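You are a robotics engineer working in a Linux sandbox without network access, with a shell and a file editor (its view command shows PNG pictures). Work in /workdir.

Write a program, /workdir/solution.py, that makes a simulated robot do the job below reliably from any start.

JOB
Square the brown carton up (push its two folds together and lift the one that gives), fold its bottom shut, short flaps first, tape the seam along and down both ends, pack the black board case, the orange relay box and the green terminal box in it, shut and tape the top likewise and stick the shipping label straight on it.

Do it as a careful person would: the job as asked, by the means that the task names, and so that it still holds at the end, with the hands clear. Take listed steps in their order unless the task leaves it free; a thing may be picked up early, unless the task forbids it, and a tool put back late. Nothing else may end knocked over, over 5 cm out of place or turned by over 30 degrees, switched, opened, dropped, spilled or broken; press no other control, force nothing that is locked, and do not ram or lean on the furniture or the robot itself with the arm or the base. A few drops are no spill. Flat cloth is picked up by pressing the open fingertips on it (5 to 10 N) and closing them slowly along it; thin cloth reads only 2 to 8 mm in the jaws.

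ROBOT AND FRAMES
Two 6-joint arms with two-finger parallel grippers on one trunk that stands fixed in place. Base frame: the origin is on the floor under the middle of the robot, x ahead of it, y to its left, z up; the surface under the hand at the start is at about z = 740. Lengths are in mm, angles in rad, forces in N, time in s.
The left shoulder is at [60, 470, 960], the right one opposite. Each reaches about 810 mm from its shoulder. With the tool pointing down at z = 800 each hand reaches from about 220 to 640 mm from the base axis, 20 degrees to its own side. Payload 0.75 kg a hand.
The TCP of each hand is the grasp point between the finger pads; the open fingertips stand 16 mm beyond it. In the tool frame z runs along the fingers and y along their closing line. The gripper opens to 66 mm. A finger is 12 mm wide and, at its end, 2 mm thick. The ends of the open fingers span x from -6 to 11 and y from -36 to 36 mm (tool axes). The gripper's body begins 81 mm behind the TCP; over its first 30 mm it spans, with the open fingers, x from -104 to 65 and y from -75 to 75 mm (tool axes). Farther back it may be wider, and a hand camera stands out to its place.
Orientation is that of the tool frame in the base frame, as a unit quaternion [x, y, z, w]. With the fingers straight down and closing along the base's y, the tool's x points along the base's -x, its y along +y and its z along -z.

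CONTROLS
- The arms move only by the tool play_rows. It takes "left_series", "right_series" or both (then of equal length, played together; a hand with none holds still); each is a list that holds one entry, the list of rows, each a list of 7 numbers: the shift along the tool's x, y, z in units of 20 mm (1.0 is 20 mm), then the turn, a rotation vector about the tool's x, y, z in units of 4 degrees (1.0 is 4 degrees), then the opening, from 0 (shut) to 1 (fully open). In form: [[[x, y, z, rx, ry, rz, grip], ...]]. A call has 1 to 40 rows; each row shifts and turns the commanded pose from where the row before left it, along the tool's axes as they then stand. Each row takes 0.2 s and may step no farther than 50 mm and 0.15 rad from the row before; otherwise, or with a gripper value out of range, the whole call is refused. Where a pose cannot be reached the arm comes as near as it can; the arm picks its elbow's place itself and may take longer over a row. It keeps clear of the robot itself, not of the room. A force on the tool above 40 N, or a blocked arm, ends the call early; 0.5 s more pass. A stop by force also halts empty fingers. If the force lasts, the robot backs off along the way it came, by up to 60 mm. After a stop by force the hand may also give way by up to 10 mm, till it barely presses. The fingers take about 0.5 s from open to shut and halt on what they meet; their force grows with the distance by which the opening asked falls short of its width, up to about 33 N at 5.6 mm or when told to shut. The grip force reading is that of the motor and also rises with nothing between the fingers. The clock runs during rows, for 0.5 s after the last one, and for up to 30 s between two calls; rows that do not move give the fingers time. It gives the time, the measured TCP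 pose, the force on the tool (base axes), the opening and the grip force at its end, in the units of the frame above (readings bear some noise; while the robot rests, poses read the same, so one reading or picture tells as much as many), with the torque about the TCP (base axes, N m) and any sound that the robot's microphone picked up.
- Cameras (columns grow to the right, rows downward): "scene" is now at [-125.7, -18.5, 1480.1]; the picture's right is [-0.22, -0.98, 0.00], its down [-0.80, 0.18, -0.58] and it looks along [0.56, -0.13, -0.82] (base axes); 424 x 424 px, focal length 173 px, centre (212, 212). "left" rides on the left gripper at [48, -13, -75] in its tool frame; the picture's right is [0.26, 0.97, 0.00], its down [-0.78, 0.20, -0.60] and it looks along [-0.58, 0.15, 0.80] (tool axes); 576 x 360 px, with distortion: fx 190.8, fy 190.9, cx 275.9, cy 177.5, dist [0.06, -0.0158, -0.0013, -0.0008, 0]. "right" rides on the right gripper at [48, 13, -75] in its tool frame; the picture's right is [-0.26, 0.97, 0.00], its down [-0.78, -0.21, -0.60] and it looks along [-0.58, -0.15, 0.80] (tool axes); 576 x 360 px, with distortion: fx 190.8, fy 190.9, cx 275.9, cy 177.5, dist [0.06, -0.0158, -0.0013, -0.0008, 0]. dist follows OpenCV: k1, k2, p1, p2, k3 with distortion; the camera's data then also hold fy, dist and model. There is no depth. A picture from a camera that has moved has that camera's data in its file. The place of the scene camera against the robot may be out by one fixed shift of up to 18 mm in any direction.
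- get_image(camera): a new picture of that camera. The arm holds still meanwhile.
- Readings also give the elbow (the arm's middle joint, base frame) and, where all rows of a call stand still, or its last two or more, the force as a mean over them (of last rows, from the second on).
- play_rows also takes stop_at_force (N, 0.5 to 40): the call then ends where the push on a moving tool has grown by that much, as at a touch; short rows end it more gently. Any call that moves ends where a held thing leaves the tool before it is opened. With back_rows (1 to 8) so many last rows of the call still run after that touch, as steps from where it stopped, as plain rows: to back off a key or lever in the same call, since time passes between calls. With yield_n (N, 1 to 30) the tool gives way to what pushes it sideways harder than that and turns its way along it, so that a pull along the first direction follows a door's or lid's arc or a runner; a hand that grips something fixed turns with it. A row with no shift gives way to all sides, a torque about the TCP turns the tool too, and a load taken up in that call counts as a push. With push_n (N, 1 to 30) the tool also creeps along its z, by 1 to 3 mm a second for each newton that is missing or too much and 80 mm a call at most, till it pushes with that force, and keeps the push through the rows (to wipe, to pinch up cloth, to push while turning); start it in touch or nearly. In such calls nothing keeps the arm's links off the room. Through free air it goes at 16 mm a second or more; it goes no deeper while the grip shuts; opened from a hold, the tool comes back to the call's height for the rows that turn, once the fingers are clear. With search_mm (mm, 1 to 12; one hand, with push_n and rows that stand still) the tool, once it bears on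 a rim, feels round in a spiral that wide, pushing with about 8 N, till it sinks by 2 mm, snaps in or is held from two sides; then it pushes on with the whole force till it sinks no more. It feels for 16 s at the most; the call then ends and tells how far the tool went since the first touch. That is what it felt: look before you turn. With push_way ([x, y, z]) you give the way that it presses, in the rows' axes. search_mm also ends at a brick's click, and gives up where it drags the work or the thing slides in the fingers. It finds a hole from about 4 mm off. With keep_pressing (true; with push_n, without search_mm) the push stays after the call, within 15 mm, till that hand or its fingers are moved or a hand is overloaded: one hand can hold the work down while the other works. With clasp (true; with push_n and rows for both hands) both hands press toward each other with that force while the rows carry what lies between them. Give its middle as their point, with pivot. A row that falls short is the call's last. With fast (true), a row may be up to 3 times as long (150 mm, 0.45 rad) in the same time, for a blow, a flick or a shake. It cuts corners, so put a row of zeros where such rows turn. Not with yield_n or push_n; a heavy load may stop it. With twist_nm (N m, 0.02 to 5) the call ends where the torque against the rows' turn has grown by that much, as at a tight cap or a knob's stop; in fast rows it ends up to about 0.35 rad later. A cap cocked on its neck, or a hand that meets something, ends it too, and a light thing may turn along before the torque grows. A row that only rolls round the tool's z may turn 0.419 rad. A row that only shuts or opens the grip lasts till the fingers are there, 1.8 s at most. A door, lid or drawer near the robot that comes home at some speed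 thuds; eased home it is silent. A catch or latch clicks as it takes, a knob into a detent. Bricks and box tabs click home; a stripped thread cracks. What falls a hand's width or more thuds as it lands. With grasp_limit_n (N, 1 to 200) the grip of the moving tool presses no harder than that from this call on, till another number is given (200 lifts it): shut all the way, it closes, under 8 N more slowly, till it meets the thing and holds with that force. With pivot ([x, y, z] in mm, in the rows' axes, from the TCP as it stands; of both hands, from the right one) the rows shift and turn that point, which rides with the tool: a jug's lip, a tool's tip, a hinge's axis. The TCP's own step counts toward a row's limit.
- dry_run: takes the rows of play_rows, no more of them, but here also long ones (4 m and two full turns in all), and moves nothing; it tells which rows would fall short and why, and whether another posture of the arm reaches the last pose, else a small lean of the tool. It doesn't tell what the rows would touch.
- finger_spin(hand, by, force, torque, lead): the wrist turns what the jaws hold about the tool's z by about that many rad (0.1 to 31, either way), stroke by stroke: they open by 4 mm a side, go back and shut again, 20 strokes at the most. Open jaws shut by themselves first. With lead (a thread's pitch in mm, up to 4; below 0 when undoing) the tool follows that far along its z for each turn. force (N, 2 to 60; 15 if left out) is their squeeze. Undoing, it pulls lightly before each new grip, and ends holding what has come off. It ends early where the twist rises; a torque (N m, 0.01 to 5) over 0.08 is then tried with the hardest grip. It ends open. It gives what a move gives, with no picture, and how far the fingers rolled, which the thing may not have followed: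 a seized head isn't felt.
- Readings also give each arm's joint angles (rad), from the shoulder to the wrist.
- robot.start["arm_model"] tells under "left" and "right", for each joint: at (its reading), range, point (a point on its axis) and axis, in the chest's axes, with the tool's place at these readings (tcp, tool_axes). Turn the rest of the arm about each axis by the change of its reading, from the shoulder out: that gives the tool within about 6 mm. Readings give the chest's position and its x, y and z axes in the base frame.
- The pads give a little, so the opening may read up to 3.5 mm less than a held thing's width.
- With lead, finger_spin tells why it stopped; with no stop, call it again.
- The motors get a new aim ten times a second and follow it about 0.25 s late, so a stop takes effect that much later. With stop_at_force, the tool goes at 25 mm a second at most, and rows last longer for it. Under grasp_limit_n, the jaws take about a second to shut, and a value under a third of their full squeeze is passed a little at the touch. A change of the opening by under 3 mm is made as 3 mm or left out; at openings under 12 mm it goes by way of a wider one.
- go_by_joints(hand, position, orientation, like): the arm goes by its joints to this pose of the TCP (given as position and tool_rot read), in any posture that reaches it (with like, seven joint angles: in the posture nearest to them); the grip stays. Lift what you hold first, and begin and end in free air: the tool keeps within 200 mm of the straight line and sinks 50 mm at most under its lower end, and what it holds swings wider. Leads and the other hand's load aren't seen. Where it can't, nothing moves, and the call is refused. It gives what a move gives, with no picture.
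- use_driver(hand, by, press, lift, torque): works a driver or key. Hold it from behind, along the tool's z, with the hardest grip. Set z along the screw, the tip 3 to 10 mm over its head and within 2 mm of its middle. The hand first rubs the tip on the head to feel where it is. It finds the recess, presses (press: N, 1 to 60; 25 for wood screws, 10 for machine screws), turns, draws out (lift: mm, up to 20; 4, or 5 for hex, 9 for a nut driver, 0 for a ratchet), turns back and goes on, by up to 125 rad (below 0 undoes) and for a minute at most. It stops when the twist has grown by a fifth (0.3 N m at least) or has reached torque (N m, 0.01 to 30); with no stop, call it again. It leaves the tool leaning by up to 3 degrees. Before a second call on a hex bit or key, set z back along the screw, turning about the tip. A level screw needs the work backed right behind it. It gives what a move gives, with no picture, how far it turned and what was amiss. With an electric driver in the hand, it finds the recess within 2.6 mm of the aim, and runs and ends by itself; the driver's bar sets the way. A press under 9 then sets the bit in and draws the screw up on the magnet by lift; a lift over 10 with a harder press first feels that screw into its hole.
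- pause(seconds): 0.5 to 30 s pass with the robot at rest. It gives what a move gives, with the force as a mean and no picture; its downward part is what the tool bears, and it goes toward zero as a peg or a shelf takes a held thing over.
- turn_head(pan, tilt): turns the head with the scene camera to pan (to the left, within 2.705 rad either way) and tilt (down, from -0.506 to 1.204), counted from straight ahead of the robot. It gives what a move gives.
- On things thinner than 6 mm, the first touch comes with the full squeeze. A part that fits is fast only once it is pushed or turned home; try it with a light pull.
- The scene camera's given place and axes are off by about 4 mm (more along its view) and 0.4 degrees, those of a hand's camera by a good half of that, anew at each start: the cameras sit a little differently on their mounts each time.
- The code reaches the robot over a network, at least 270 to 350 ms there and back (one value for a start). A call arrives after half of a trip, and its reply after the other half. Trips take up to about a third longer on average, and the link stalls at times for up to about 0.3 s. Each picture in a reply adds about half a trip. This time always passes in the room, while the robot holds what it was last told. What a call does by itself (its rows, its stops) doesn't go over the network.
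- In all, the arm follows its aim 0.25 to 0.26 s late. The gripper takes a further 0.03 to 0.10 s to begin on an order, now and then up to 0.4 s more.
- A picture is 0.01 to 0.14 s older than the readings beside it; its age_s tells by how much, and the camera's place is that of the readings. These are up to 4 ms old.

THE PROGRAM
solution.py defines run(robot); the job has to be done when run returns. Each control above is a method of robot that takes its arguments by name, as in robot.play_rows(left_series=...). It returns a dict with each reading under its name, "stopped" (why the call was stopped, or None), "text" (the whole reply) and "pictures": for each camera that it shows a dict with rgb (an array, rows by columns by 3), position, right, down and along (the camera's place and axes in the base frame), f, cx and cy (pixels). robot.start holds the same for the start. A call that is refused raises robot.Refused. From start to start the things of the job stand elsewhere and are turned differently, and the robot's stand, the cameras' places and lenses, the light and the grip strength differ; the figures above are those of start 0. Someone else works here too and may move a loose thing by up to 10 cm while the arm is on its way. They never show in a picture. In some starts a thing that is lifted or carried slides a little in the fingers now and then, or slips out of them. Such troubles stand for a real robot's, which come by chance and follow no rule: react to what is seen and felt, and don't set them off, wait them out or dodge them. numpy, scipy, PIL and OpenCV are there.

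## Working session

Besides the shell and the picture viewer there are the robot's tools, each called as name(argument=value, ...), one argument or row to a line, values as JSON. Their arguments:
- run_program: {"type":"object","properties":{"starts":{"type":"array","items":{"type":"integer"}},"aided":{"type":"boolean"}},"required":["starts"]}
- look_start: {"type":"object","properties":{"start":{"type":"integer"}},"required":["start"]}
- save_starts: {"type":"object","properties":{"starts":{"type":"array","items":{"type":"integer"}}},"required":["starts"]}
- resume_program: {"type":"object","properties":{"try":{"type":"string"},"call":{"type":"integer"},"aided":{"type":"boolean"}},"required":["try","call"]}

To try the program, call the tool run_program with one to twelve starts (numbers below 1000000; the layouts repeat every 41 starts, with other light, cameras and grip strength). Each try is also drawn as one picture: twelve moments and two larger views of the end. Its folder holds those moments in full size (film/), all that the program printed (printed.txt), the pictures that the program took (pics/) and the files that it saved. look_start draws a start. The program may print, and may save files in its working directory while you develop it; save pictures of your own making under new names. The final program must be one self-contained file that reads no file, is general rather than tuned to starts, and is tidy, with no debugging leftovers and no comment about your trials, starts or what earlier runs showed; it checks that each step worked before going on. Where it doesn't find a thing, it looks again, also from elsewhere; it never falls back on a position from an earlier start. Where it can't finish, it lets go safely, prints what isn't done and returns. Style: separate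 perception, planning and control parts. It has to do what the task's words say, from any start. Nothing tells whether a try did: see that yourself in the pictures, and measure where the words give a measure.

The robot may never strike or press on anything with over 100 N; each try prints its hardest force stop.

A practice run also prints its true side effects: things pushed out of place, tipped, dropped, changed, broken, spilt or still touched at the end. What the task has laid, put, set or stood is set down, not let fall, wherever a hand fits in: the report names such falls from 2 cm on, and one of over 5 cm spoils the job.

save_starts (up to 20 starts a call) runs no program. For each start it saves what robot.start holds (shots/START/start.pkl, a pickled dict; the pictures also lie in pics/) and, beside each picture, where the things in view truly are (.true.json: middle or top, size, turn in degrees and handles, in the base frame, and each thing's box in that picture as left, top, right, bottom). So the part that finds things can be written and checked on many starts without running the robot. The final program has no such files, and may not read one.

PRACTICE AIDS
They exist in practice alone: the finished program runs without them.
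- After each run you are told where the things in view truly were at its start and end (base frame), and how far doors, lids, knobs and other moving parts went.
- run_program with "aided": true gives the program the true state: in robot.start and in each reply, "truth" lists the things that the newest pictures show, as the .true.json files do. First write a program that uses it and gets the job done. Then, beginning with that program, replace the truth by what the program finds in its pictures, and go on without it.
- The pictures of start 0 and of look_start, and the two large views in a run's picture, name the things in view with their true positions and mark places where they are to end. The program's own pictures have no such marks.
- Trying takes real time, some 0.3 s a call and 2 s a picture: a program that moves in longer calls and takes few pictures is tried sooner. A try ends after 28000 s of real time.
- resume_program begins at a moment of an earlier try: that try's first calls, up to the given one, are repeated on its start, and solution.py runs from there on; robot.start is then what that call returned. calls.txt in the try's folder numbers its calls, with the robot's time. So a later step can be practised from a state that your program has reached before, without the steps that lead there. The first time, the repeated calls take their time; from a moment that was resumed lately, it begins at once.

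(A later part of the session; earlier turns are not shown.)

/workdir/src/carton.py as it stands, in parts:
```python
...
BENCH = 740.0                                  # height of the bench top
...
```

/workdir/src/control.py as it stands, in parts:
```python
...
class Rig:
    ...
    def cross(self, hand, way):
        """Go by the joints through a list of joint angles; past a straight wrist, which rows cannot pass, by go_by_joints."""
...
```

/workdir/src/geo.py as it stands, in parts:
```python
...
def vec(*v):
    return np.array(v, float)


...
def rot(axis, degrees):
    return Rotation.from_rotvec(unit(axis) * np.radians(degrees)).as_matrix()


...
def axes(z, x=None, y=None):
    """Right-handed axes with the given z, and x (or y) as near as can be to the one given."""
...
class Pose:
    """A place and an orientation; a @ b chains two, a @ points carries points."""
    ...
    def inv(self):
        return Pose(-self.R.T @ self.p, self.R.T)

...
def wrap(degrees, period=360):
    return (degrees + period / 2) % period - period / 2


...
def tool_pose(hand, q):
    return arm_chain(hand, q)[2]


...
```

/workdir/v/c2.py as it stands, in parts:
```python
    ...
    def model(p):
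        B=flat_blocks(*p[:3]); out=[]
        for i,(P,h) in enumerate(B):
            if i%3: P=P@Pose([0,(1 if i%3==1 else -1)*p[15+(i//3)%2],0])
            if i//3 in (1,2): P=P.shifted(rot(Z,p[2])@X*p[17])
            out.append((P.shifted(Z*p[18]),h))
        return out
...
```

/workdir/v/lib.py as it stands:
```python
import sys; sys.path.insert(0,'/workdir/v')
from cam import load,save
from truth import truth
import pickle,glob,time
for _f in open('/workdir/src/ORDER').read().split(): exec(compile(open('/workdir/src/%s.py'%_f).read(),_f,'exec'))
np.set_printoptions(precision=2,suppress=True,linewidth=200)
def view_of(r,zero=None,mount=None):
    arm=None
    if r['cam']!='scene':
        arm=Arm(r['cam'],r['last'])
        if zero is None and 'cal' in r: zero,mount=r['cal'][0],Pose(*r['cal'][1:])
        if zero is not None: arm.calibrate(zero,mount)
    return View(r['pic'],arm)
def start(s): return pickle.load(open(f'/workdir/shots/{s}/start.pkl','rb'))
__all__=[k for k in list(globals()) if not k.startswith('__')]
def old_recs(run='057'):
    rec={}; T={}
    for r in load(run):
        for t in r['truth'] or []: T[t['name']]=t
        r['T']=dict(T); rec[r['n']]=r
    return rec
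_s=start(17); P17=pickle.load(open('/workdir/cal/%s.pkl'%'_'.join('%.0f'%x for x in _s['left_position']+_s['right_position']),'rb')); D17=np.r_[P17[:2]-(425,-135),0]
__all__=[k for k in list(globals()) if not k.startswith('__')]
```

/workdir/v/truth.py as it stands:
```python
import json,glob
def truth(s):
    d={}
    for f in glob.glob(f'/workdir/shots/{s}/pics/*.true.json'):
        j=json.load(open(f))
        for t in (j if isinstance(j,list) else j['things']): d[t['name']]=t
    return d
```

View /workdir/v/a.png

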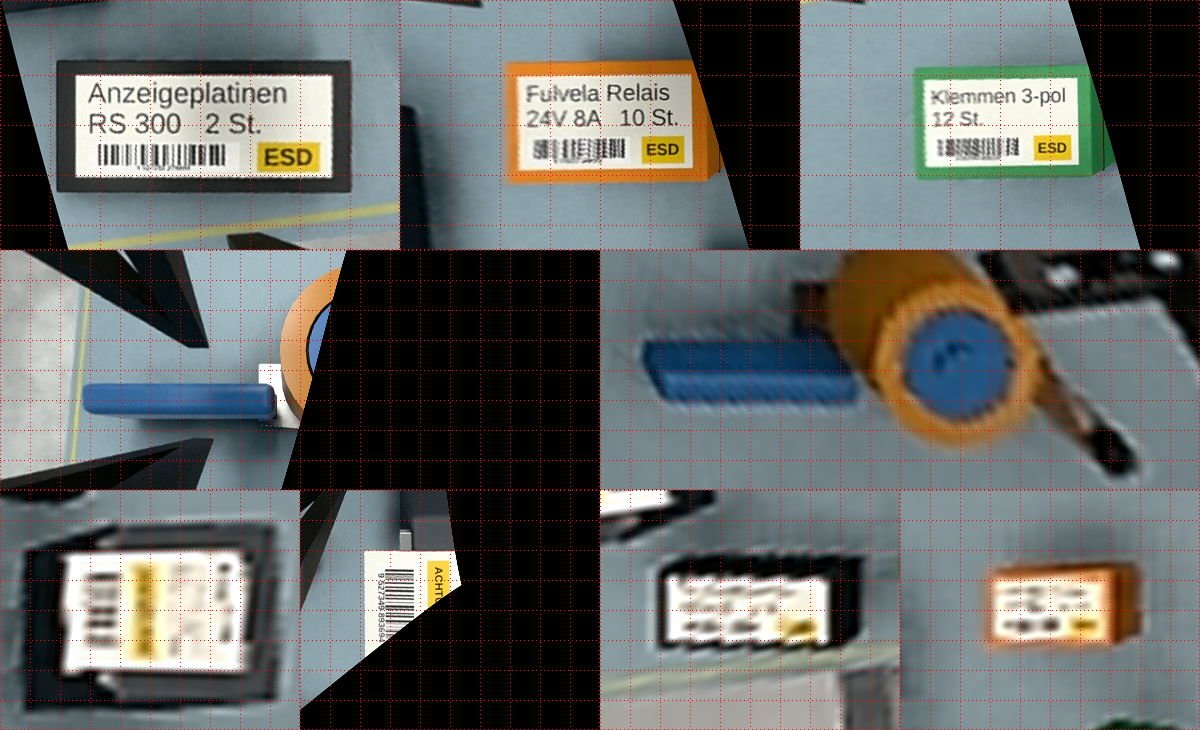

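```bash
cd /workdir && cp -r src src_old && cat > src/things.py <<'E'
# ---------------------------------------------------------------- the other things
def block(low, high):
    low, high = np.array(low, float), np.array(high, float)
    return Pose((low + high) / 2), (high - low) / 2


def disc(x, y, radius, low, high, count=8):
    """Blocks that together make an upright cylinder."""
    half = vec(radius, radius * np.tan(np.pi / 2 / count), (high - low) / 2)
    return [(Pose((x, y, (low + high) / 2), rot(Z, 180 * k / count)), half) for k in range(count)]


class Shape:
    """A rigid thing: blocks by their paint, in a frame of its own whose origin lies on the bench when it rests."""

    def __init__(self, name, top, period, **parts):
        self.name, self.top, self.period, self.parts = name, top, period, parts

    def painted(self, pose):
        return {paint: [(pose @ place, half) for place, half in blocks] for paint, blocks in self.parts.items()}

    def blocks(self, pose):
        return sum(self.painted(pose).values(), [])


def small_box(name, paint, *size):
    half = vec(*size) / 2
    shape = Shape(name, size[2], 180, **{paint: [(Pose(half[2] * Z), half)]},
                  print=[(Pose(size[2] * Z), half * vec(0.86, 0.78, 0))])
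    shape.size = vec(*size)
    return shape


def resting(x, y, yaw):
    return Pose((x, y, BENCH), rot(Z, yaw))


def place_of(pose):
    """x, y and turn of a pose."""
    return vec(*pose.p[:2], np.degrees(np.arctan2(pose.R[1, 0], pose.R[0, 0])))


BOXES = (small_box("black board case", "black", 120, 54, 26), small_box("orange relay box", "orange", 82, 50, 34),
         small_box("green terminal box", "green", 72, 46, 30))
LABEL = vec(114, 76)
LABEL_ON_FEEDER = Pose((-26, 0, 75))           # x runs from the label's free end into the feeder
FEEDER = Shape("label feeder", 75, 360, black=[block((-59, -60, 0), (59, 60, 73))],
               white=[(LABEL_ON_FEEDER, vec(*LABEL / 2, 0))])
GUN = Shape("tape gun", 52, 360, steel=[block((-42, -42, 0), (110, -20, 3)), block((95, -63, 0), (154, -30, 3))],
            orange=disc(33, 9, 56, 5, 53) + disc(141, -50, 12, 5, 53, 4),
            blue=[block((-157, -28, 13), (-30, -6, 45))], hub=disc(33, 9, 36, 53, 54))
ROLLER = vec(141, -50, 29)                     # the middle of the gun's roller
E
cat > src/vision.py <<'E'
# ---------------------------------------------------------------- perception: cameras, outlines and patterns
# For each paint: its colour; the mix of channels that is high on it; the least of that inside and the most outside;
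# and how bright what lies outside has to be for an edge to count.
PAINTS = {"card": ((150, 120, 80), (1, 0, -1), 15, 8, 60), "orange": ((190, 105, 30), (1, 0, -2), 25, 25, 45),
          "green": ((35, 125, 60), (-1, 2, -1), 45, 45, 45), "blue": ((30, 80, 140), (-1.6, 0, 1), 12, 12, 0),
          "black": ((30, 32, 36), (-0.3, -0.4, -0.3), -70, -50, 0), "white": ((225, 225, 215), (0.3, 0.3, 0.4), 130, 200, 0),
          "print": ((205, 205, 185),), "hub": ((50, 95, 150),), "steel": ((90, 95, 100),), "bench": ((125, 150, 162),)}
CORNERS = np.array(list(itertools.product((-1, 1), repeat=3)))
OPPONENTS = np.array([(0.25, 0.25, 0.25), (0.8, 0, -0.8), (-0.5, 1, -0.5)], np.float32).T


class View:
    """A picture and the camera that took it; hidden are blocks that may stand in its way."""

    def __init__(self, picture, mount=Pose(), arm=None, hidden=()):
        self.rgb = cv2.GaussianBlur(np.asarray(picture["rgb"], np.float32), (0, 0), 0.7)
        self.focal = vec(picture["f"], picture.get("fy", picture["f"]))
        self.centre = vec(picture["cx"], picture["cy"])
        self.dist = np.array(picture.get("dist", np.zeros(5)), float)
        self.given = Pose(picture["position"], axes(picture["along"], x=np.array(picture["right"], float)))
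        self.camera, self.pose, self.hidden = "scene", self.given @ mount, list(hidden)
        if arm is not None:
            self.camera, self.q_read = arm.hand, arm.q_read
            self.on_tool = tool_pose(arm.hand, arm.q_read).inv() @ self.given
            self.pose = self.calibrated(arm.zero, mount)

    def calibrated(self, zero, mount):
        if self.camera == "scene":
            return self.given @ mount
        return tool_pose(self.camera, self.q_read + zero) @ self.on_tool @ mount

    def project(self, points, pose=None):
        pose = pose or self.pose
        c = (points - pose.p) @ pose.R
        depth = np.maximum(c[..., 2], 1e-3)
        x, y = c[..., 0] / depth, c[..., 1] / depth
        k1, k2, p1, p2, k3 = self.dist
        r2 = np.minimum(x * x + y * y, 4.2)
        gain = 1 + r2 * (k1 + r2 * (k2 + r2 * k3))
        bent = np.stack([x * gain + 2 * p1 * x * y + p2 * (r2 + 2 * x * x),
                         y * gain + p1 * (r2 + 2 * y * y) + 2 * p2 * x * y], -1)
        return np.clip(self.centre + self.focal * bent, -1e4, 1e4)

    def sample(self, uv):
        """The colours at rows of pixels; black outside the picture."""
        uv = uv.astype(np.float32)
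        return cv2.remap(self.rgb, uv[..., 0], uv[..., 1], cv2.INTER_LINEAR)

    def colours(self, points):
        """The colours at these points, and which of them can be seen."""
        rgb = self.sample(self.project(points)[None])[0]
        return rgb, (rgb.max(1) > 35) & ~rays_hit(self.hidden, self.pose.p, points, 1)

    def from_above(self, height, low, high, scale):
        """The picture as a map of the bench, right for what lies at that height; and each cell's place."""
        x, y = np.meshgrid(np.arange(low[0], high[0], scale), np.arange(low[1], high[1], scale), indexing="ij")
        places = np.stack([x, y, np.full_like(x, height)], -1)
        return self.sample(self.project(places)), places


def rays_hit(blocks, eye, points, limit=np.inf):
    """Whether the rays from the eye through the points meet a block (pose, half size); limit 1 is at the point."""
    hit = np.zeros(len(points), bool)
    for pose, half in blocks:
        origin, way = (eye - pose.p) @ pose.R, (points - eye) @ pose.R
        way[np.abs(way) < 1e-9] = 1e-9
        a, b = (-half - 1e-3 - origin) / way, (half + 1e-3 - origin) / way
        enter, leave = np.minimum(a, b).max(1), np.maximum(a, b).min(1)
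        hit |= (enter < leave) & (enter < limit) & (leave > 0)
    return hit


class Outline:
    """Points on the outline of the blocks of one paint as an eye sees it, each tied to its block."""

    def __init__(self, painted, paint, eye, hidden, spacing):
        self.paint, blocks, found = paint, painted[paint], [np.zeros((0, 14))]
        for index, (pose, half) in enumerate(blocks):
            origin = (eye - pose.p) @ pose.R
            for a, side_b, side_c in itertools.product(range(3), (-1, 1), (-1, 1)):
                b, c = (a + 1) % 3, (a + 2) % 3
                sees_b, sees_c = side_b * origin[b] > half[b], side_c * origin[c] > half[c]
                if half[a] < spacing / 2 or sees_b == sees_c:
                    continue
                count = int(2 * half[a] / spacing)
                local = np.zeros((count, 3))
                local[:, a] = half[a] * ((2 * np.arange(count) + 1) / count - 1)
                local[:, b], local[:, c] = side_b * half[b], side_c * half[c]
                out = np.cross(np.eye(3)[a], local - origin)
                out *= (np.sign(side_b * out[:, b] + side_c * out[:, c]) / np.linalg.norm(out, axis=1))[:, None]
                shown = c if sees_b else b
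                rim = 2 * half[shown] * np.abs(out[:, shown]) * (half[shown] < 2)
                found.append(np.column_stack([np.full(count, index), local, pose @ local, out @ pose.R.T,
                                              np.tile(pose.R[:, a], (count, 1)), rim]))
        found = np.vstack(found)
        points, out = found[:, 4:7], found[:, 7:10]
        distance = np.linalg.norm(points - eye, axis=1)[:, None]
        before = hidden + [item for other in painted if other != paint for item in painted[other]]
        found = found[~(rays_hit(blocks, eye, points + 0.3 * out) | rays_hit(blocks, eye, points + 0.02 * distance * out)
                        | rays_hit(before, eye, points, 0.97))]
        self.index, self.local, self.points = found[:, 0].astype(int), found[:, 1:4], found[:, 4:7]
        self.out, self.along = found[:, 7:10], found[:, 10:13]
        self.rim = found[:, 13]                # how broad a board's cut edge shows beside the point

    def moved(self, painted):
        blocks = painted[self.paint]
        R, p = np.array([pose.R for pose, _ in blocks]), np.array([pose.p for pose, _ in blocks])
        return np.einsum("nij,nj->ni", R[self.index], self.local) + p[self.index]


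def find_edges(view, pose, outline, reach):
    """Near each outline point, the place where its paint ends: pixels, normals, which were found and which in view."""
    _, mix, inside, outside, lit = PAINTS[outline.paint]
    uv = view.project(outline.points, pose)
    tangent = view.project(outline.points + 0.5 * outline.along, pose) - uv
    normal = tangent[:, ::-1] * vec(-1, 1) / (np.linalg.norm(tangent, axis=1)[:, None] + 1e-9)
    normal *= np.sign(((view.project(outline.points + 0.5 * outline.out, pose) - uv) * normal).sum(1))[:, None]
    steps = np.arange(-reach - 3, reach + 3.01, 0.5)
    line = uv[:, None] + normal[:, None] * steps[None, :, None]
    rgb = view.sample(line)
    framed = ((line > 1) & (line < vec(*view.rgb.shape[1::-1]) - 2)).all(2)
    ink, value = np.where(framed, rgb @ vec(*mix), np.nan), rgb.mean(2)
    fall = np.nan_to_num(ink[:, :-4] - ink[:, 4:], nan=-1)
    fall[:, :4] = fall[:, -4:] = -1
    n, i = np.arange(len(uv)), np.clip(fall.argmax(1), 1, fall.shape[1] - 4)
    before, peak, after = fall[n, i - 1], fall[n, i], fall[n, i + 1]
    offset = steps[i + 2] + 0.25 * (before - after) / np.minimum(before - 2 * peak + after, -1e-6)
    inner, outer = np.maximum(i - 3, 0), i + 7
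    in_view = framed[:, len(steps) // 2] & ((outline.points - pose.p) @ pose.R[:, 2] > 20)
    found = (in_view & (peak > 12) & (before > 0) & (after > 0) & (ink[n, inner] > inside) & (ink[n, outer] < outside)
             & (value[n, outer] >= lit))
    return uv + normal * offset[:, None], normal, found, in_view


def fit_outline(views, model, guess, spread, reaches=(12, 8, 5, 3), cameras=None, spacing=6.0):
    """Fit model(parameters) -> painted blocks to the edges in the views; spread is how far each may be off the guess.

    Gives the parameters, their uncertainty and, for each view, how many outline points agree and how many are in view."""
    cameras = cameras or (lambda _: [view.pose for view in views])
    guess, spread, x = np.array(guess, float), np.array(spread, float), np.zeros(len(guess))
    for reach in reaches:
        painted, matches = model(guess + x * spread), []
        for number, (view, pose) in enumerate(zip(views, cameras(guess + x * spread))):
            for paint in (paint for paint in painted if len(PAINTS[paint]) > 1):
                outline = Outline(painted, paint, pose.p, view.hidden, spacing)
                if len(outline.points):
                    pixels = reach if view.camera != "scene" else max(2, reach / 3)
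                    uv, normal, found, in_view = find_edges(view, pose, outline, pixels)
                    blur = view.focal[0] * outline.rim / np.linalg.norm(outline.points - pose.p, axis=1)
                    matches.append((number, outline, uv, normal, found / (1 + 2 * blur), in_view))

        def misses(x):
            painted, poses = model(guess + x * spread), cameras(guess + x * spread)
            return [((views[number].project(outline.moved(painted), poses[number]) - uv) * normal).sum(1) * weight
                    for number, outline, uv, normal, weight, _ in matches] + [np.zeros(1)]

        scale = reach / 6
        for _ in range(3):
            miss = np.concatenate(misses(x))
            slopes = np.column_stack([np.concatenate(misses(x + 1e-3 * e)) - miss for e in np.eye(len(x))]) / 1e-3
            trust = 1 / (1 + (miss / scale) ** 2) / (1 + scale) ** 2
            information = slopes.T @ (trust[:, None] * slopes) + np.eye(len(x))
            x = x - np.linalg.solve(information, slopes.T @ (trust * miss) + x)
    counts = np.zeros((len(views), 2), int)
    for miss, (number, *_, weight, in_view) in zip(misses(x), matches):
        counts[number] += ((np.abs(miss) < 1.5 * weight) & (weight > 0)).sum(), in_view.sum()
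    return guess + x * spread, spread * np.sqrt(np.diag(np.linalg.inv(information))), counts


def draw_pattern(painted, eye, centre, scale):
    """The blocks as a map at the centre's height shows them to the eye, on a strip of bench; and where that is drawn."""
    spots = {paint: [eye[:2] + ((corners - eye) * ((centre[2] - eye[2]) / (corners[:, 2:] - eye[2])))[:, :2] - centre[:2]
                     for pose, half in blocks for corners in [pose @ (CORNERS * half)]] for paint, blocks in painted.items()}
    half = (np.abs(np.vstack(sum(spots.values(), []))).max(0) / scale).astype(int) + 5
    canvas = np.zeros((*(3 * (2 * half + 1)), 4), np.float32)
    canvas[..., :3] = PAINTS["bench"][0]
    for paint, hulls in spots.items():
        for spot in hulls:
            cells = np.round(16 * (3 * (spot / scale + half) + 1))[:, ::-1].astype(np.int32)
            cv2.fillConvexPoly(canvas, cv2.convexHull(cells), (*PAINTS[paint][0], 1), shift=4)
    canvas = cv2.GaussianBlur(cv2.resize(canvas, None, fx=1 / 3, fy=1 / 3, interpolation=cv2.INTER_AREA), (0, 0), 4 / scale)
    return canvas[..., :3] @ OPPONENTS, cv2.dilate(np.float32(canvas[..., 3] > 0.3), np.ones((7, 7))), half


def match_pattern(view, model, height, middle, spread, turns, scale):
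    """The place, within spread of the middle, and the turn at which model(x, y, turn) is likest to the view; and how like."""
    patterns = [draw_pattern(model(*middle, turn), view.pose.p, vec(*middle, height), scale) for turn in turns]
    border = np.max([half for *_, half in patterns], axis=0)
    cells = border + np.ceil(spread / scale).astype(int)
    image = view.from_above(height, middle - scale * cells, middle + scale * (cells + 0.5), scale)[0] @ OPPONENTS
    best = (None, -1.0)
    for turn, (pattern, mask, half) in zip(turns, patterns):
        (top, left), (bottom, right) = border - half, image.shape[:2] - border + half
        likeness = cv2.matchTemplate(image[top:bottom, left:right], pattern, cv2.TM_CCOEFF_NORMED, mask=mask)
        likeness[~(np.abs(likeness) <= 1)] = 0
        _, peak, _, (column, row) = cv2.minMaxLoc(likeness)
        if peak > best[1]:
            best = (np.r_[middle + scale * (vec(row, column) - cells + border), turn], peak)
    return best


def search(view, model, height, turns):
    """Where on the bench the view shows model(x, y, turn), and how like it that is (1 at the most)."""
    place, _ = match_pattern(view, model, height, vec(470, -200), vec(260, 620), turns, 5.0)
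    place, _ = match_pattern(view, model, height, place[:2], vec(24, 24), place[2] + np.arange(-12, 13, 4), 3.0)
    return match_pattern(view, model, height, place[:2], vec(6, 6), place[2] + np.arange(-4, 4.1, 1), 2.0)
E
cat > /tmp/z.py <<'E'
import sys; sys.path.insert(0,'/workdir/v')
from lib import *
names={'black board case':BOXES[0],'orange relay box':BOXES[1],'green terminal box':BOXES[2],'label feeder':FEEDER,'blue tape gun':GUN}
t0=time.time()
for s in range(0,40):
    v=View(start(s)['pictures']['scene']); T=truth(s); o='%2d'%s; E=[]
    for n,sh in names.items():
        p,l=search(v,lambda *p:sh.painted(resting(*p)),BENCH+sh.top*.8,np.arange(0,sh.period,12.))
        if n in T: t=T[n]; e=np.r_[p[:2]-t['centre'][:2],wrap(p[2]-t['yaw']-90*(sh is FEEDER),sh.period)]; E.append(e)
        else: E.append(np.full(3,np.nan))
        E[-1]=np.r_[E[-1],l]
    E=np.array(E); m=np.nanmedian(E[:3,:2],0); E[:,:2]-=m
    print(o,m.round(),' | '.join('%3.0f %3.0f %3.0f %.2f'%tuple(e) for e in E))
print(time.time()-t0)
E
echo "geo head carton things vision control" > src/ORDER; timeout 550 python3 /tmp/z.py
```

```text
 0 [-3.  2.]   0   1   1 0.90 |  -1   0   1 0.73 |   1   0   1 0.69 | -452  87 -102 0.72 | nan nan nan 0.89
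 1 [-1.  5.]  -1   4   0 0.90 |   0   0   2 0.79 |   0   0   1 0.85 | -350 -817 -148 0.49 |   5  -3  -1 0.90
 2 [18.  3.]  -3  -1   0 0.94 |   1   0   3 0.81 |   0   0   0 0.85 | -417 169 -109 0.55 | nan nan nan 0.90
 3 [-2. 17.]   0   0   0 0.93 |   0   0   0 0.81 |  -1   0   0 0.83 |   2   1   0 0.88 |  10  -1  -1 0.90
 4 [-3. -1.]  -2   0   1 0.88 |   2   0   0 0.78 |   0   0  -3 0.79 |   2   1   0 0.89 | nan nan nan 0.88
 5 [ 4. -7.]   0   1   0 0.90 |   1  -1   1 0.82 |   0   0  -1 0.79 | -187 200 -90 0.60 |   6  -4  -1 0.90
 6 [12. 10.]  -3   0   0 0.90 |   0   1   3 0.80 |   0   0  -2 0.78 | 140 -49 160 0.64 | nan nan nan 0.90
 7 [2. 5.]  -3   0   0 0.91 |   1   0   0 0.82 |   0  -2  -1 0.85 |   7  -2  -1 0.89 | nan nan nan 0.90
 8 [15. -5.]  -1   0   1 0.93 |   1   2   0 0.75 |   0  -1   0 0.79 | -382 154 -99 0.59 |   5  -5   0 0.81
 9 [ 9. -9.]   0   0   0 0.88 |   2  -1   0 0.79 |  -1   0  -1 0.79 |  -1   1   1 0.85 | nan nan nan 0.88
10 [ 6. -4.]  -1   0  -1 0.92 |   0   0  -1 0.81 |   1  -6 -11 0.68 | -346 163 -102 0.57 | nan nan nan 0.91
11 [ 8. 11.]  -2   1   1 0.91 |   2   0   1 0.77 |   0   0   0 0.84 | -161 159 -113 0.64 | nan nan nan 0.92
12 [8. 0.]   0   0   1 0.90 |   1   0   4 0.78 |  -2   0   0 0.82 |  -3   2   1 0.73 |   3   0  -2 0.88
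13 [10.  7.]  -1   1  -1 0.87 |   0   0   0 0.79 |   1  -1   0 0.82 | -416 122 -109 0.65 | nan nan nan 0.89
14 [ 0. -6.]  -1   0   1 0.93 |   0   1   0 0.77 |   1   0   1 0.75 |   0  -4  -3 0.71 |   7  -5  -1 0.89
15 [11. -1.]   0   0   0 0.88 |   2   1   0 0.78 |   0   0  -3 0.75 | -46 -24 176 0.70 |   5   0  -1 0.90
16 [-7. 17.]   0   1   0 0.91 |   3   0   2 0.72 |   0   0   2 0.81 |   4   0   0 0.90 | nan nan nan 0.91
17 [-1.  3.]  -3   0   0 0.85 |   3   0   0 0.81 |   0  -2   1 0.84 | 149  17  83 0.65 |   7  -5  -1 0.91
18 [ 0. 12.]   0   1   0 0.92 |   0   0   0 0.75 |  -1   0   1 0.77 |  -3  21  54 0.65 |   5  -1   0 0.91
19 [ 6. -6.]  -2   0   1 0.88 |   0   0   0 0.77 |   1  -3   2 0.81 |   3  -6  -1 0.73 |   6 -14  -1 0.90
20 [-1.  5.]   0  -2   0 0.92 |   2   0   2 0.78 |  -1   0  -1 0.76 |  -2   1   0 0.82 | nan nan nan 0.91
21 [17. -8.]   0   0   0 0.91 |   5   0   0 0.81 |  -1   0  -1 0.81 | -43 -14 -180 0.79 | nan nan nan 0.91
22 [20.  4.]   0   0  -1 0.91 |   0   0   1 0.72 |   2  -1   4 0.78 |   5  -4  -1 0.88 | nan nan nan 0.91
23 [16.  9.]   0   2  -1 0.91 |   1  -1   1 0.77 |   0   0   0 0.86 |   1   0   0 0.71 | nan nan nan 0.90
24 [8. 2.]   0   0   0 0.90 |   2   0   0 0.78 |  -4  -1  -1 0.78 | -396  -6 -180 0.58 |  10   1  -1 0.89
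25 [15. -1.]   0   0   0 0.94 |  -1   0  -1 0.81 |   0  -2   0 0.85 | -409 241 -112 0.55 |   9 -11   0 0.90
26 [7. 5.]   0  -1   1 0.92 |   3   0   4 0.77 |   0   0  -1 0.79 | -121 236 -95 0.54 |   6  -2  -1 0.89
27 [ 6. -3.]   3   0  -1 0.89 |   0   1   0 0.85 |  -1   0  -2 0.85 |   1  -1  -1 0.85 |   1   3  -2 0.90
28 [ 5. -7.]   1   0   0 0.92 |   0   0   3 0.78 |  -1   0   0 0.81 |   2  -2   0 0.89 | nan nan nan 0.89
29 [12.  7.]  -1   0  -1 0.91 |   0   1  -1 0.82 |   0   0  -4 0.85 | nan nan nan 0.54 | nan nan nan 0.90
30 [ 0. -4.]   0   0  -1 0.91 |   0  -1   1 0.80 |   1   0   0 0.80 |   0  -3   0 0.89 | nan nan nan 0.91
31 [ 3. 16.]   0   1   1 0.90 |   1   0   1 0.82 |   0  -1   0 0.83 | -140 188 -52 0.53 | nan nan nan 0.90
32 [-1.  3.]  -1   0   0 0.91 |   1   0   0 0.85 |   0  -1  -1 0.83 | -459 -15 -166 0.56 |   5  -4   0 0.89
33 [-5.  2.]   0   1   0 0.90 |   2  -2   1 0.76 |   0   0   1 0.84 |   1   1   0 0.82 | nan nan nan 0.91
34 [  6. -10.]   0   0   0 0.93 |   3   0   2 0.82 |   0   0   0 0.83 |   4  -1   1 0.85 | nan nan nan 0.90
35 [11.  1.]   0   0   0 0.90 |   3   2  -1 0.80 |   0   0   0 0.80 | 153  47 109 0.64 | nan nan nan 0.90
36 [-4. -8.]  -1   0  -1 0.88 |   3   0   2 0.81 |   0   0  -3 0.85 | -390 137 -95 0.61 |   7  -2  -2 0.90
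37 [ 12. -14.]   0  -2   0 0.92 |   0   0   2 0.83 |  -1   0  -1 0.79 |  -4  -6  -3 0.79 | nan nan nan 0.90
38 [-4.  3.]   0   2   0 0.94 |   0   0  -2 0.84 | -205 -50 -30 0.49 |   3   0  -2 0.80 |   1  -1  -2 0.89
39 [1. 1.]   0   1   1 0.90 |   0   0   1 0.82 |  -1  -1  -1 0.82 |   2  -3  -2 0.84 | nan nan nan 0.88
132.3539788722992
```

```bash
cd /workdir && ls . src src_old exp v && wc -l src/* && cat src/ORDER && cat src/geo.py src/head.py
```

```text
.:
__pycache__
cal
exp
lg
lgg
mk
pics
runs
shots
solution.py
src
src_old
start0
v

exp:
cal.py
e1.py
e10.py
e11.py
e12.py
e13.py
e14.py
e15.py
e16.py
e17.py
e18.py
e19.py
e2.py
e20.py
e21.py
e22.py
e23.py
e24.py
e25.py
e26.py
e27.py
e28.py
e29.py
e3.py
e30.py
e31.py
e32.py
e33.py
e34.py
e4.py
e5.py
e6.py
e7.py
e8.py
e9.py
gun.py
lab.py
p1.py
pack.py
sq.py
turn.py

src:
ORDER
base0.py
carton.py
control.py
dev.py
geo.py
head.py
plan.py
replay.py
see.py
things.py
vision.py

src_old:
ORDER
base0.py
carton.py
control.py
dev.py
geo.py
head.py
plan.py
replay.py
see.py
vision.py

v:
a.png
a1.py
a2.py
a3.py
a4.py
a5.py
a6.py
audit.py
b.png
c2.py
c3.py
c4.py
c5.py
cal_016_start17.pkl
cal_016_start34.pkl
calls.py
cam.py
dry.py
fit0.py
fit1.py
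kin_fit.py
lay.py
lay2.py
lib.py
mont.py
show.py
t10.py
t11.py
t12.py
t13.py
t14.py
t15.py
t4.py
t5.py
t6.py
t7.py
t8.py
t9.py
top.py
track.py
track2.py
track3.py
truth.py
zoom.py
    1 src/ORDER
   45 src/base0.py
   43 src/carton.py
  199 src/control.py
  121 src/dev.py
  155 src/geo.py
    2 src/head.py
  200 src/plan.py
   29 src/replay.py
   43 src/see.py
   52 src/things.py
  206 src/vision.py
 1096 total
geo head carton things vision control
import numpy as np
import cv2
from scipy.spatial.transform import Rotation

# ---------------------------------------------------------------- geometry
X, Y, Z = np.eye(3)
HANDS = ("left", "right")


def vec(*v):
    return np.array(v, float)


def unit(v):
    v = np.asarray(v, float)
    return v / np.linalg.norm(v)


def rot(axis, degrees):
    return Rotation.from_rotvec(unit(axis) * np.radians(degrees)).as_matrix()


def rotvec(R):
    return Rotation.from_matrix(R).as_rotvec()


def from_rotvec(v):
    return Rotation.from_rotvec(v).as_matrix()


def axes(z, x=None, y=None):
    """Right-handed axes with the given z, and x (or y) as near as can be to the one given."""
    z = unit(z)
    if x is not None:
        x = unit(x - z * (x @ z))
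        y = np.cross(z, x)
    else:
        y = unit(y - z * (y @ z))
        x = np.cross(y, z)
    return np.column_stack([x, y, z])


class Pose:
    """A place and an orientation; a @ b chains two, a @ points carries points."""

    def __init__(self, p=(0, 0, 0), R=np.eye(3)):
        self.p, self.R = np.array(p, float), np.array(R, float)

    def __matmul__(self, other):
        if isinstance(other, Pose):
            return Pose(self.p + self.R @ other.p, self.R @ other.R)
        return np.asarray(other, float) @ self.R.T + self.p

    def inv(self):
        return Pose(-self.R.T @ self.p, self.R.T)

    def shifted(self, d):
        return Pose(self.p + d, self.R)

    def backed(self, mm):
        return Pose(self.p - mm * self.R[:, 2], self.R)

    def turned(self, R, about):
        return Pose(about + R @ (self.p - about), R @ self.R)

    def toward(self, other, t):
        return Pose(self.p + t * (other.p - self.p), self.R @ from_rotvec(t * rotvec(self.R.T @ other.R)))

    def gap(self, other):
        """Distance (mm) and angle (degrees) to another pose."""
        return np.linalg.norm(other.p - self.p), np.degrees(np.linalg.norm(rotvec(self.R.T @ other.R)))


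def wrap(degrees, period=360):
    return (degrees + period / 2) % period - period / 2


# ---------------------------------------------------------------- arm kinematics
SHOULDER = {"left": vec(60, 470, 960), "right": vec(60, -470, 960)}
SENSE = {"left": -1, "right": 1}
ELBOW_OFFSET, UPPER_ARM, FOREARM, HAND_LENGTH = 59.55, 300.0, 300.0, 199.7
JOINT_LOW = vec(-3.054, -1.815, 0.035, -3.054, -1.833, -3.054)
JOINT_HIGH = vec(3.054, 1.222, 3.107, 3.054, 2.199, 3.054)


def _rz(a):
    c, s = np.cos(a), np.sin(a)
    return np.array([[c, -s, 0], [s, c, 0], [0, 0, 1]])


def _ry(a):
    c, s = np.cos(a), np.sin(a)
    return np.array([[c, 0, s], [0, 1, 0], [-s, 0, c]])


def arm_chain(hand, q):
    """Elbow, wrist and tool pose at the six joint angles q."""
    s = SENSE[hand]
    R = _rz(s * q[0]) @ _ry(q[1])
    elbow = SHOULDER[hand] + R @ vec(ELBOW_OFFSET, 0, UPPER_ARM)
    R = R @ _ry(q[2])
    wrist = elbow + FOREARM * R[:, 2]
    R = R @ _rz(s * q[3]) @ _ry(q[4]) @ _rz(s * q[5])
    return elbow, wrist, Pose(wrist + HAND_LENGTH * R[:, 2], R)


def tool_pose(hand, q):
    return arm_chain(hand, q)[2]


def joint_torques(hand, q, forces):
    """The torques (N m) that forces (last joint affected, point, vector) put on the joints."""
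    s, shoulder = SENSE[hand], SHOULDER[hand]
    elbow, wrist, tool = arm_chain(hand, q)
    across, along = _rz(s * q[0])[:, 1], unit(wrist - elbow)
    pitch = from_rotvec(along * s * q[3]) @ across
    spins = np.array([s * Z, across, across, s * along, pitch, s * tool.R[:, 2]])
    points = np.array([shoulder, shoulder, elbow, wrist, wrist, wrist])
    return sum(1e-3 * (np.cross(at - points, force) * spins).sum(1) * (np.arange(6) <= last) for last, at, force in forces)


def weight_torques(hand, q):
    """The torques that the arm's own weight puts on its joints."""
    elbow, wrist, tool = arm_chain(hand, q)
    return joint_torques(hand, q, [(1, 0.33 * SHOULDER[hand] + 0.67 * elbow, -7.75 * Z),
                                   (2, 0.38 * elbow + 0.62 * wrist, -7.16 * Z), (4, tool @ vec(-13, 0, -89), -8.44 * Z)])


def solve_arm(hand, pose, near=None):
    """Elbow-up joint angles for a tool pose, the wrist as near as can be to `near`; None if too far."""
    s = SENSE[hand]
    w = pose.p - HAND_LENGTH * pose.R[:, 2] - SHOULDER[hand]
    upper, bend = np.hypot(ELBOW_OFFSET, UPPER_ARM), np.arctan2(ELBOW_OFFSET, UPPER_ARM)
    c = (w @ w - upper ** 2 - FOREARM ** 2) / (2 * upper * FOREARM)
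    if abs(c) > 1:
        return None
    knee = np.arccos(c)
    swing = np.arctan2(w[1], w[0])
    lift = np.arctan2(np.hypot(w[0], w[1]), w[2]) - np.arctan2(FOREARM * np.sin(knee), upper + FOREARM * c)
    M = (_rz(swing) @ _ry(lift + knee)).T @ pose.R
    a, b, g = np.arctan2(M[1, 2], M[0, 2]), np.arccos(np.clip(M[2, 2], -1, 1)), np.arctan2(M[2, 1], -M[2, 0])
    near = vec(0, 0, 0, 0, 1, 0) if near is None else near
    options = []
    for wrist in ((a, b, g), (a + np.pi, -b, g + np.pi)):
        q = vec(s * swing, lift - bend, knee + bend, s * wrist[0], wrist[1], s * wrist[2])
        q[[3, 5]] = near[[3, 5]] + wrap(q[[3, 5]] - near[[3, 5]], 2 * np.pi)
        options.append(q)
    return min(options, key=lambda q: np.abs(q - near)[3:].sum())


def joint_room(q):
    """How far (rad) the nearest joint is from its end, or the elbow from being stretched."""
    if q is None:
        return -1.0
    return min((q - JOINT_LOW).min(), (JOINT_HIGH - q).min(), q[2] - 0.3)
import itertools
from scipy import ndimage
```

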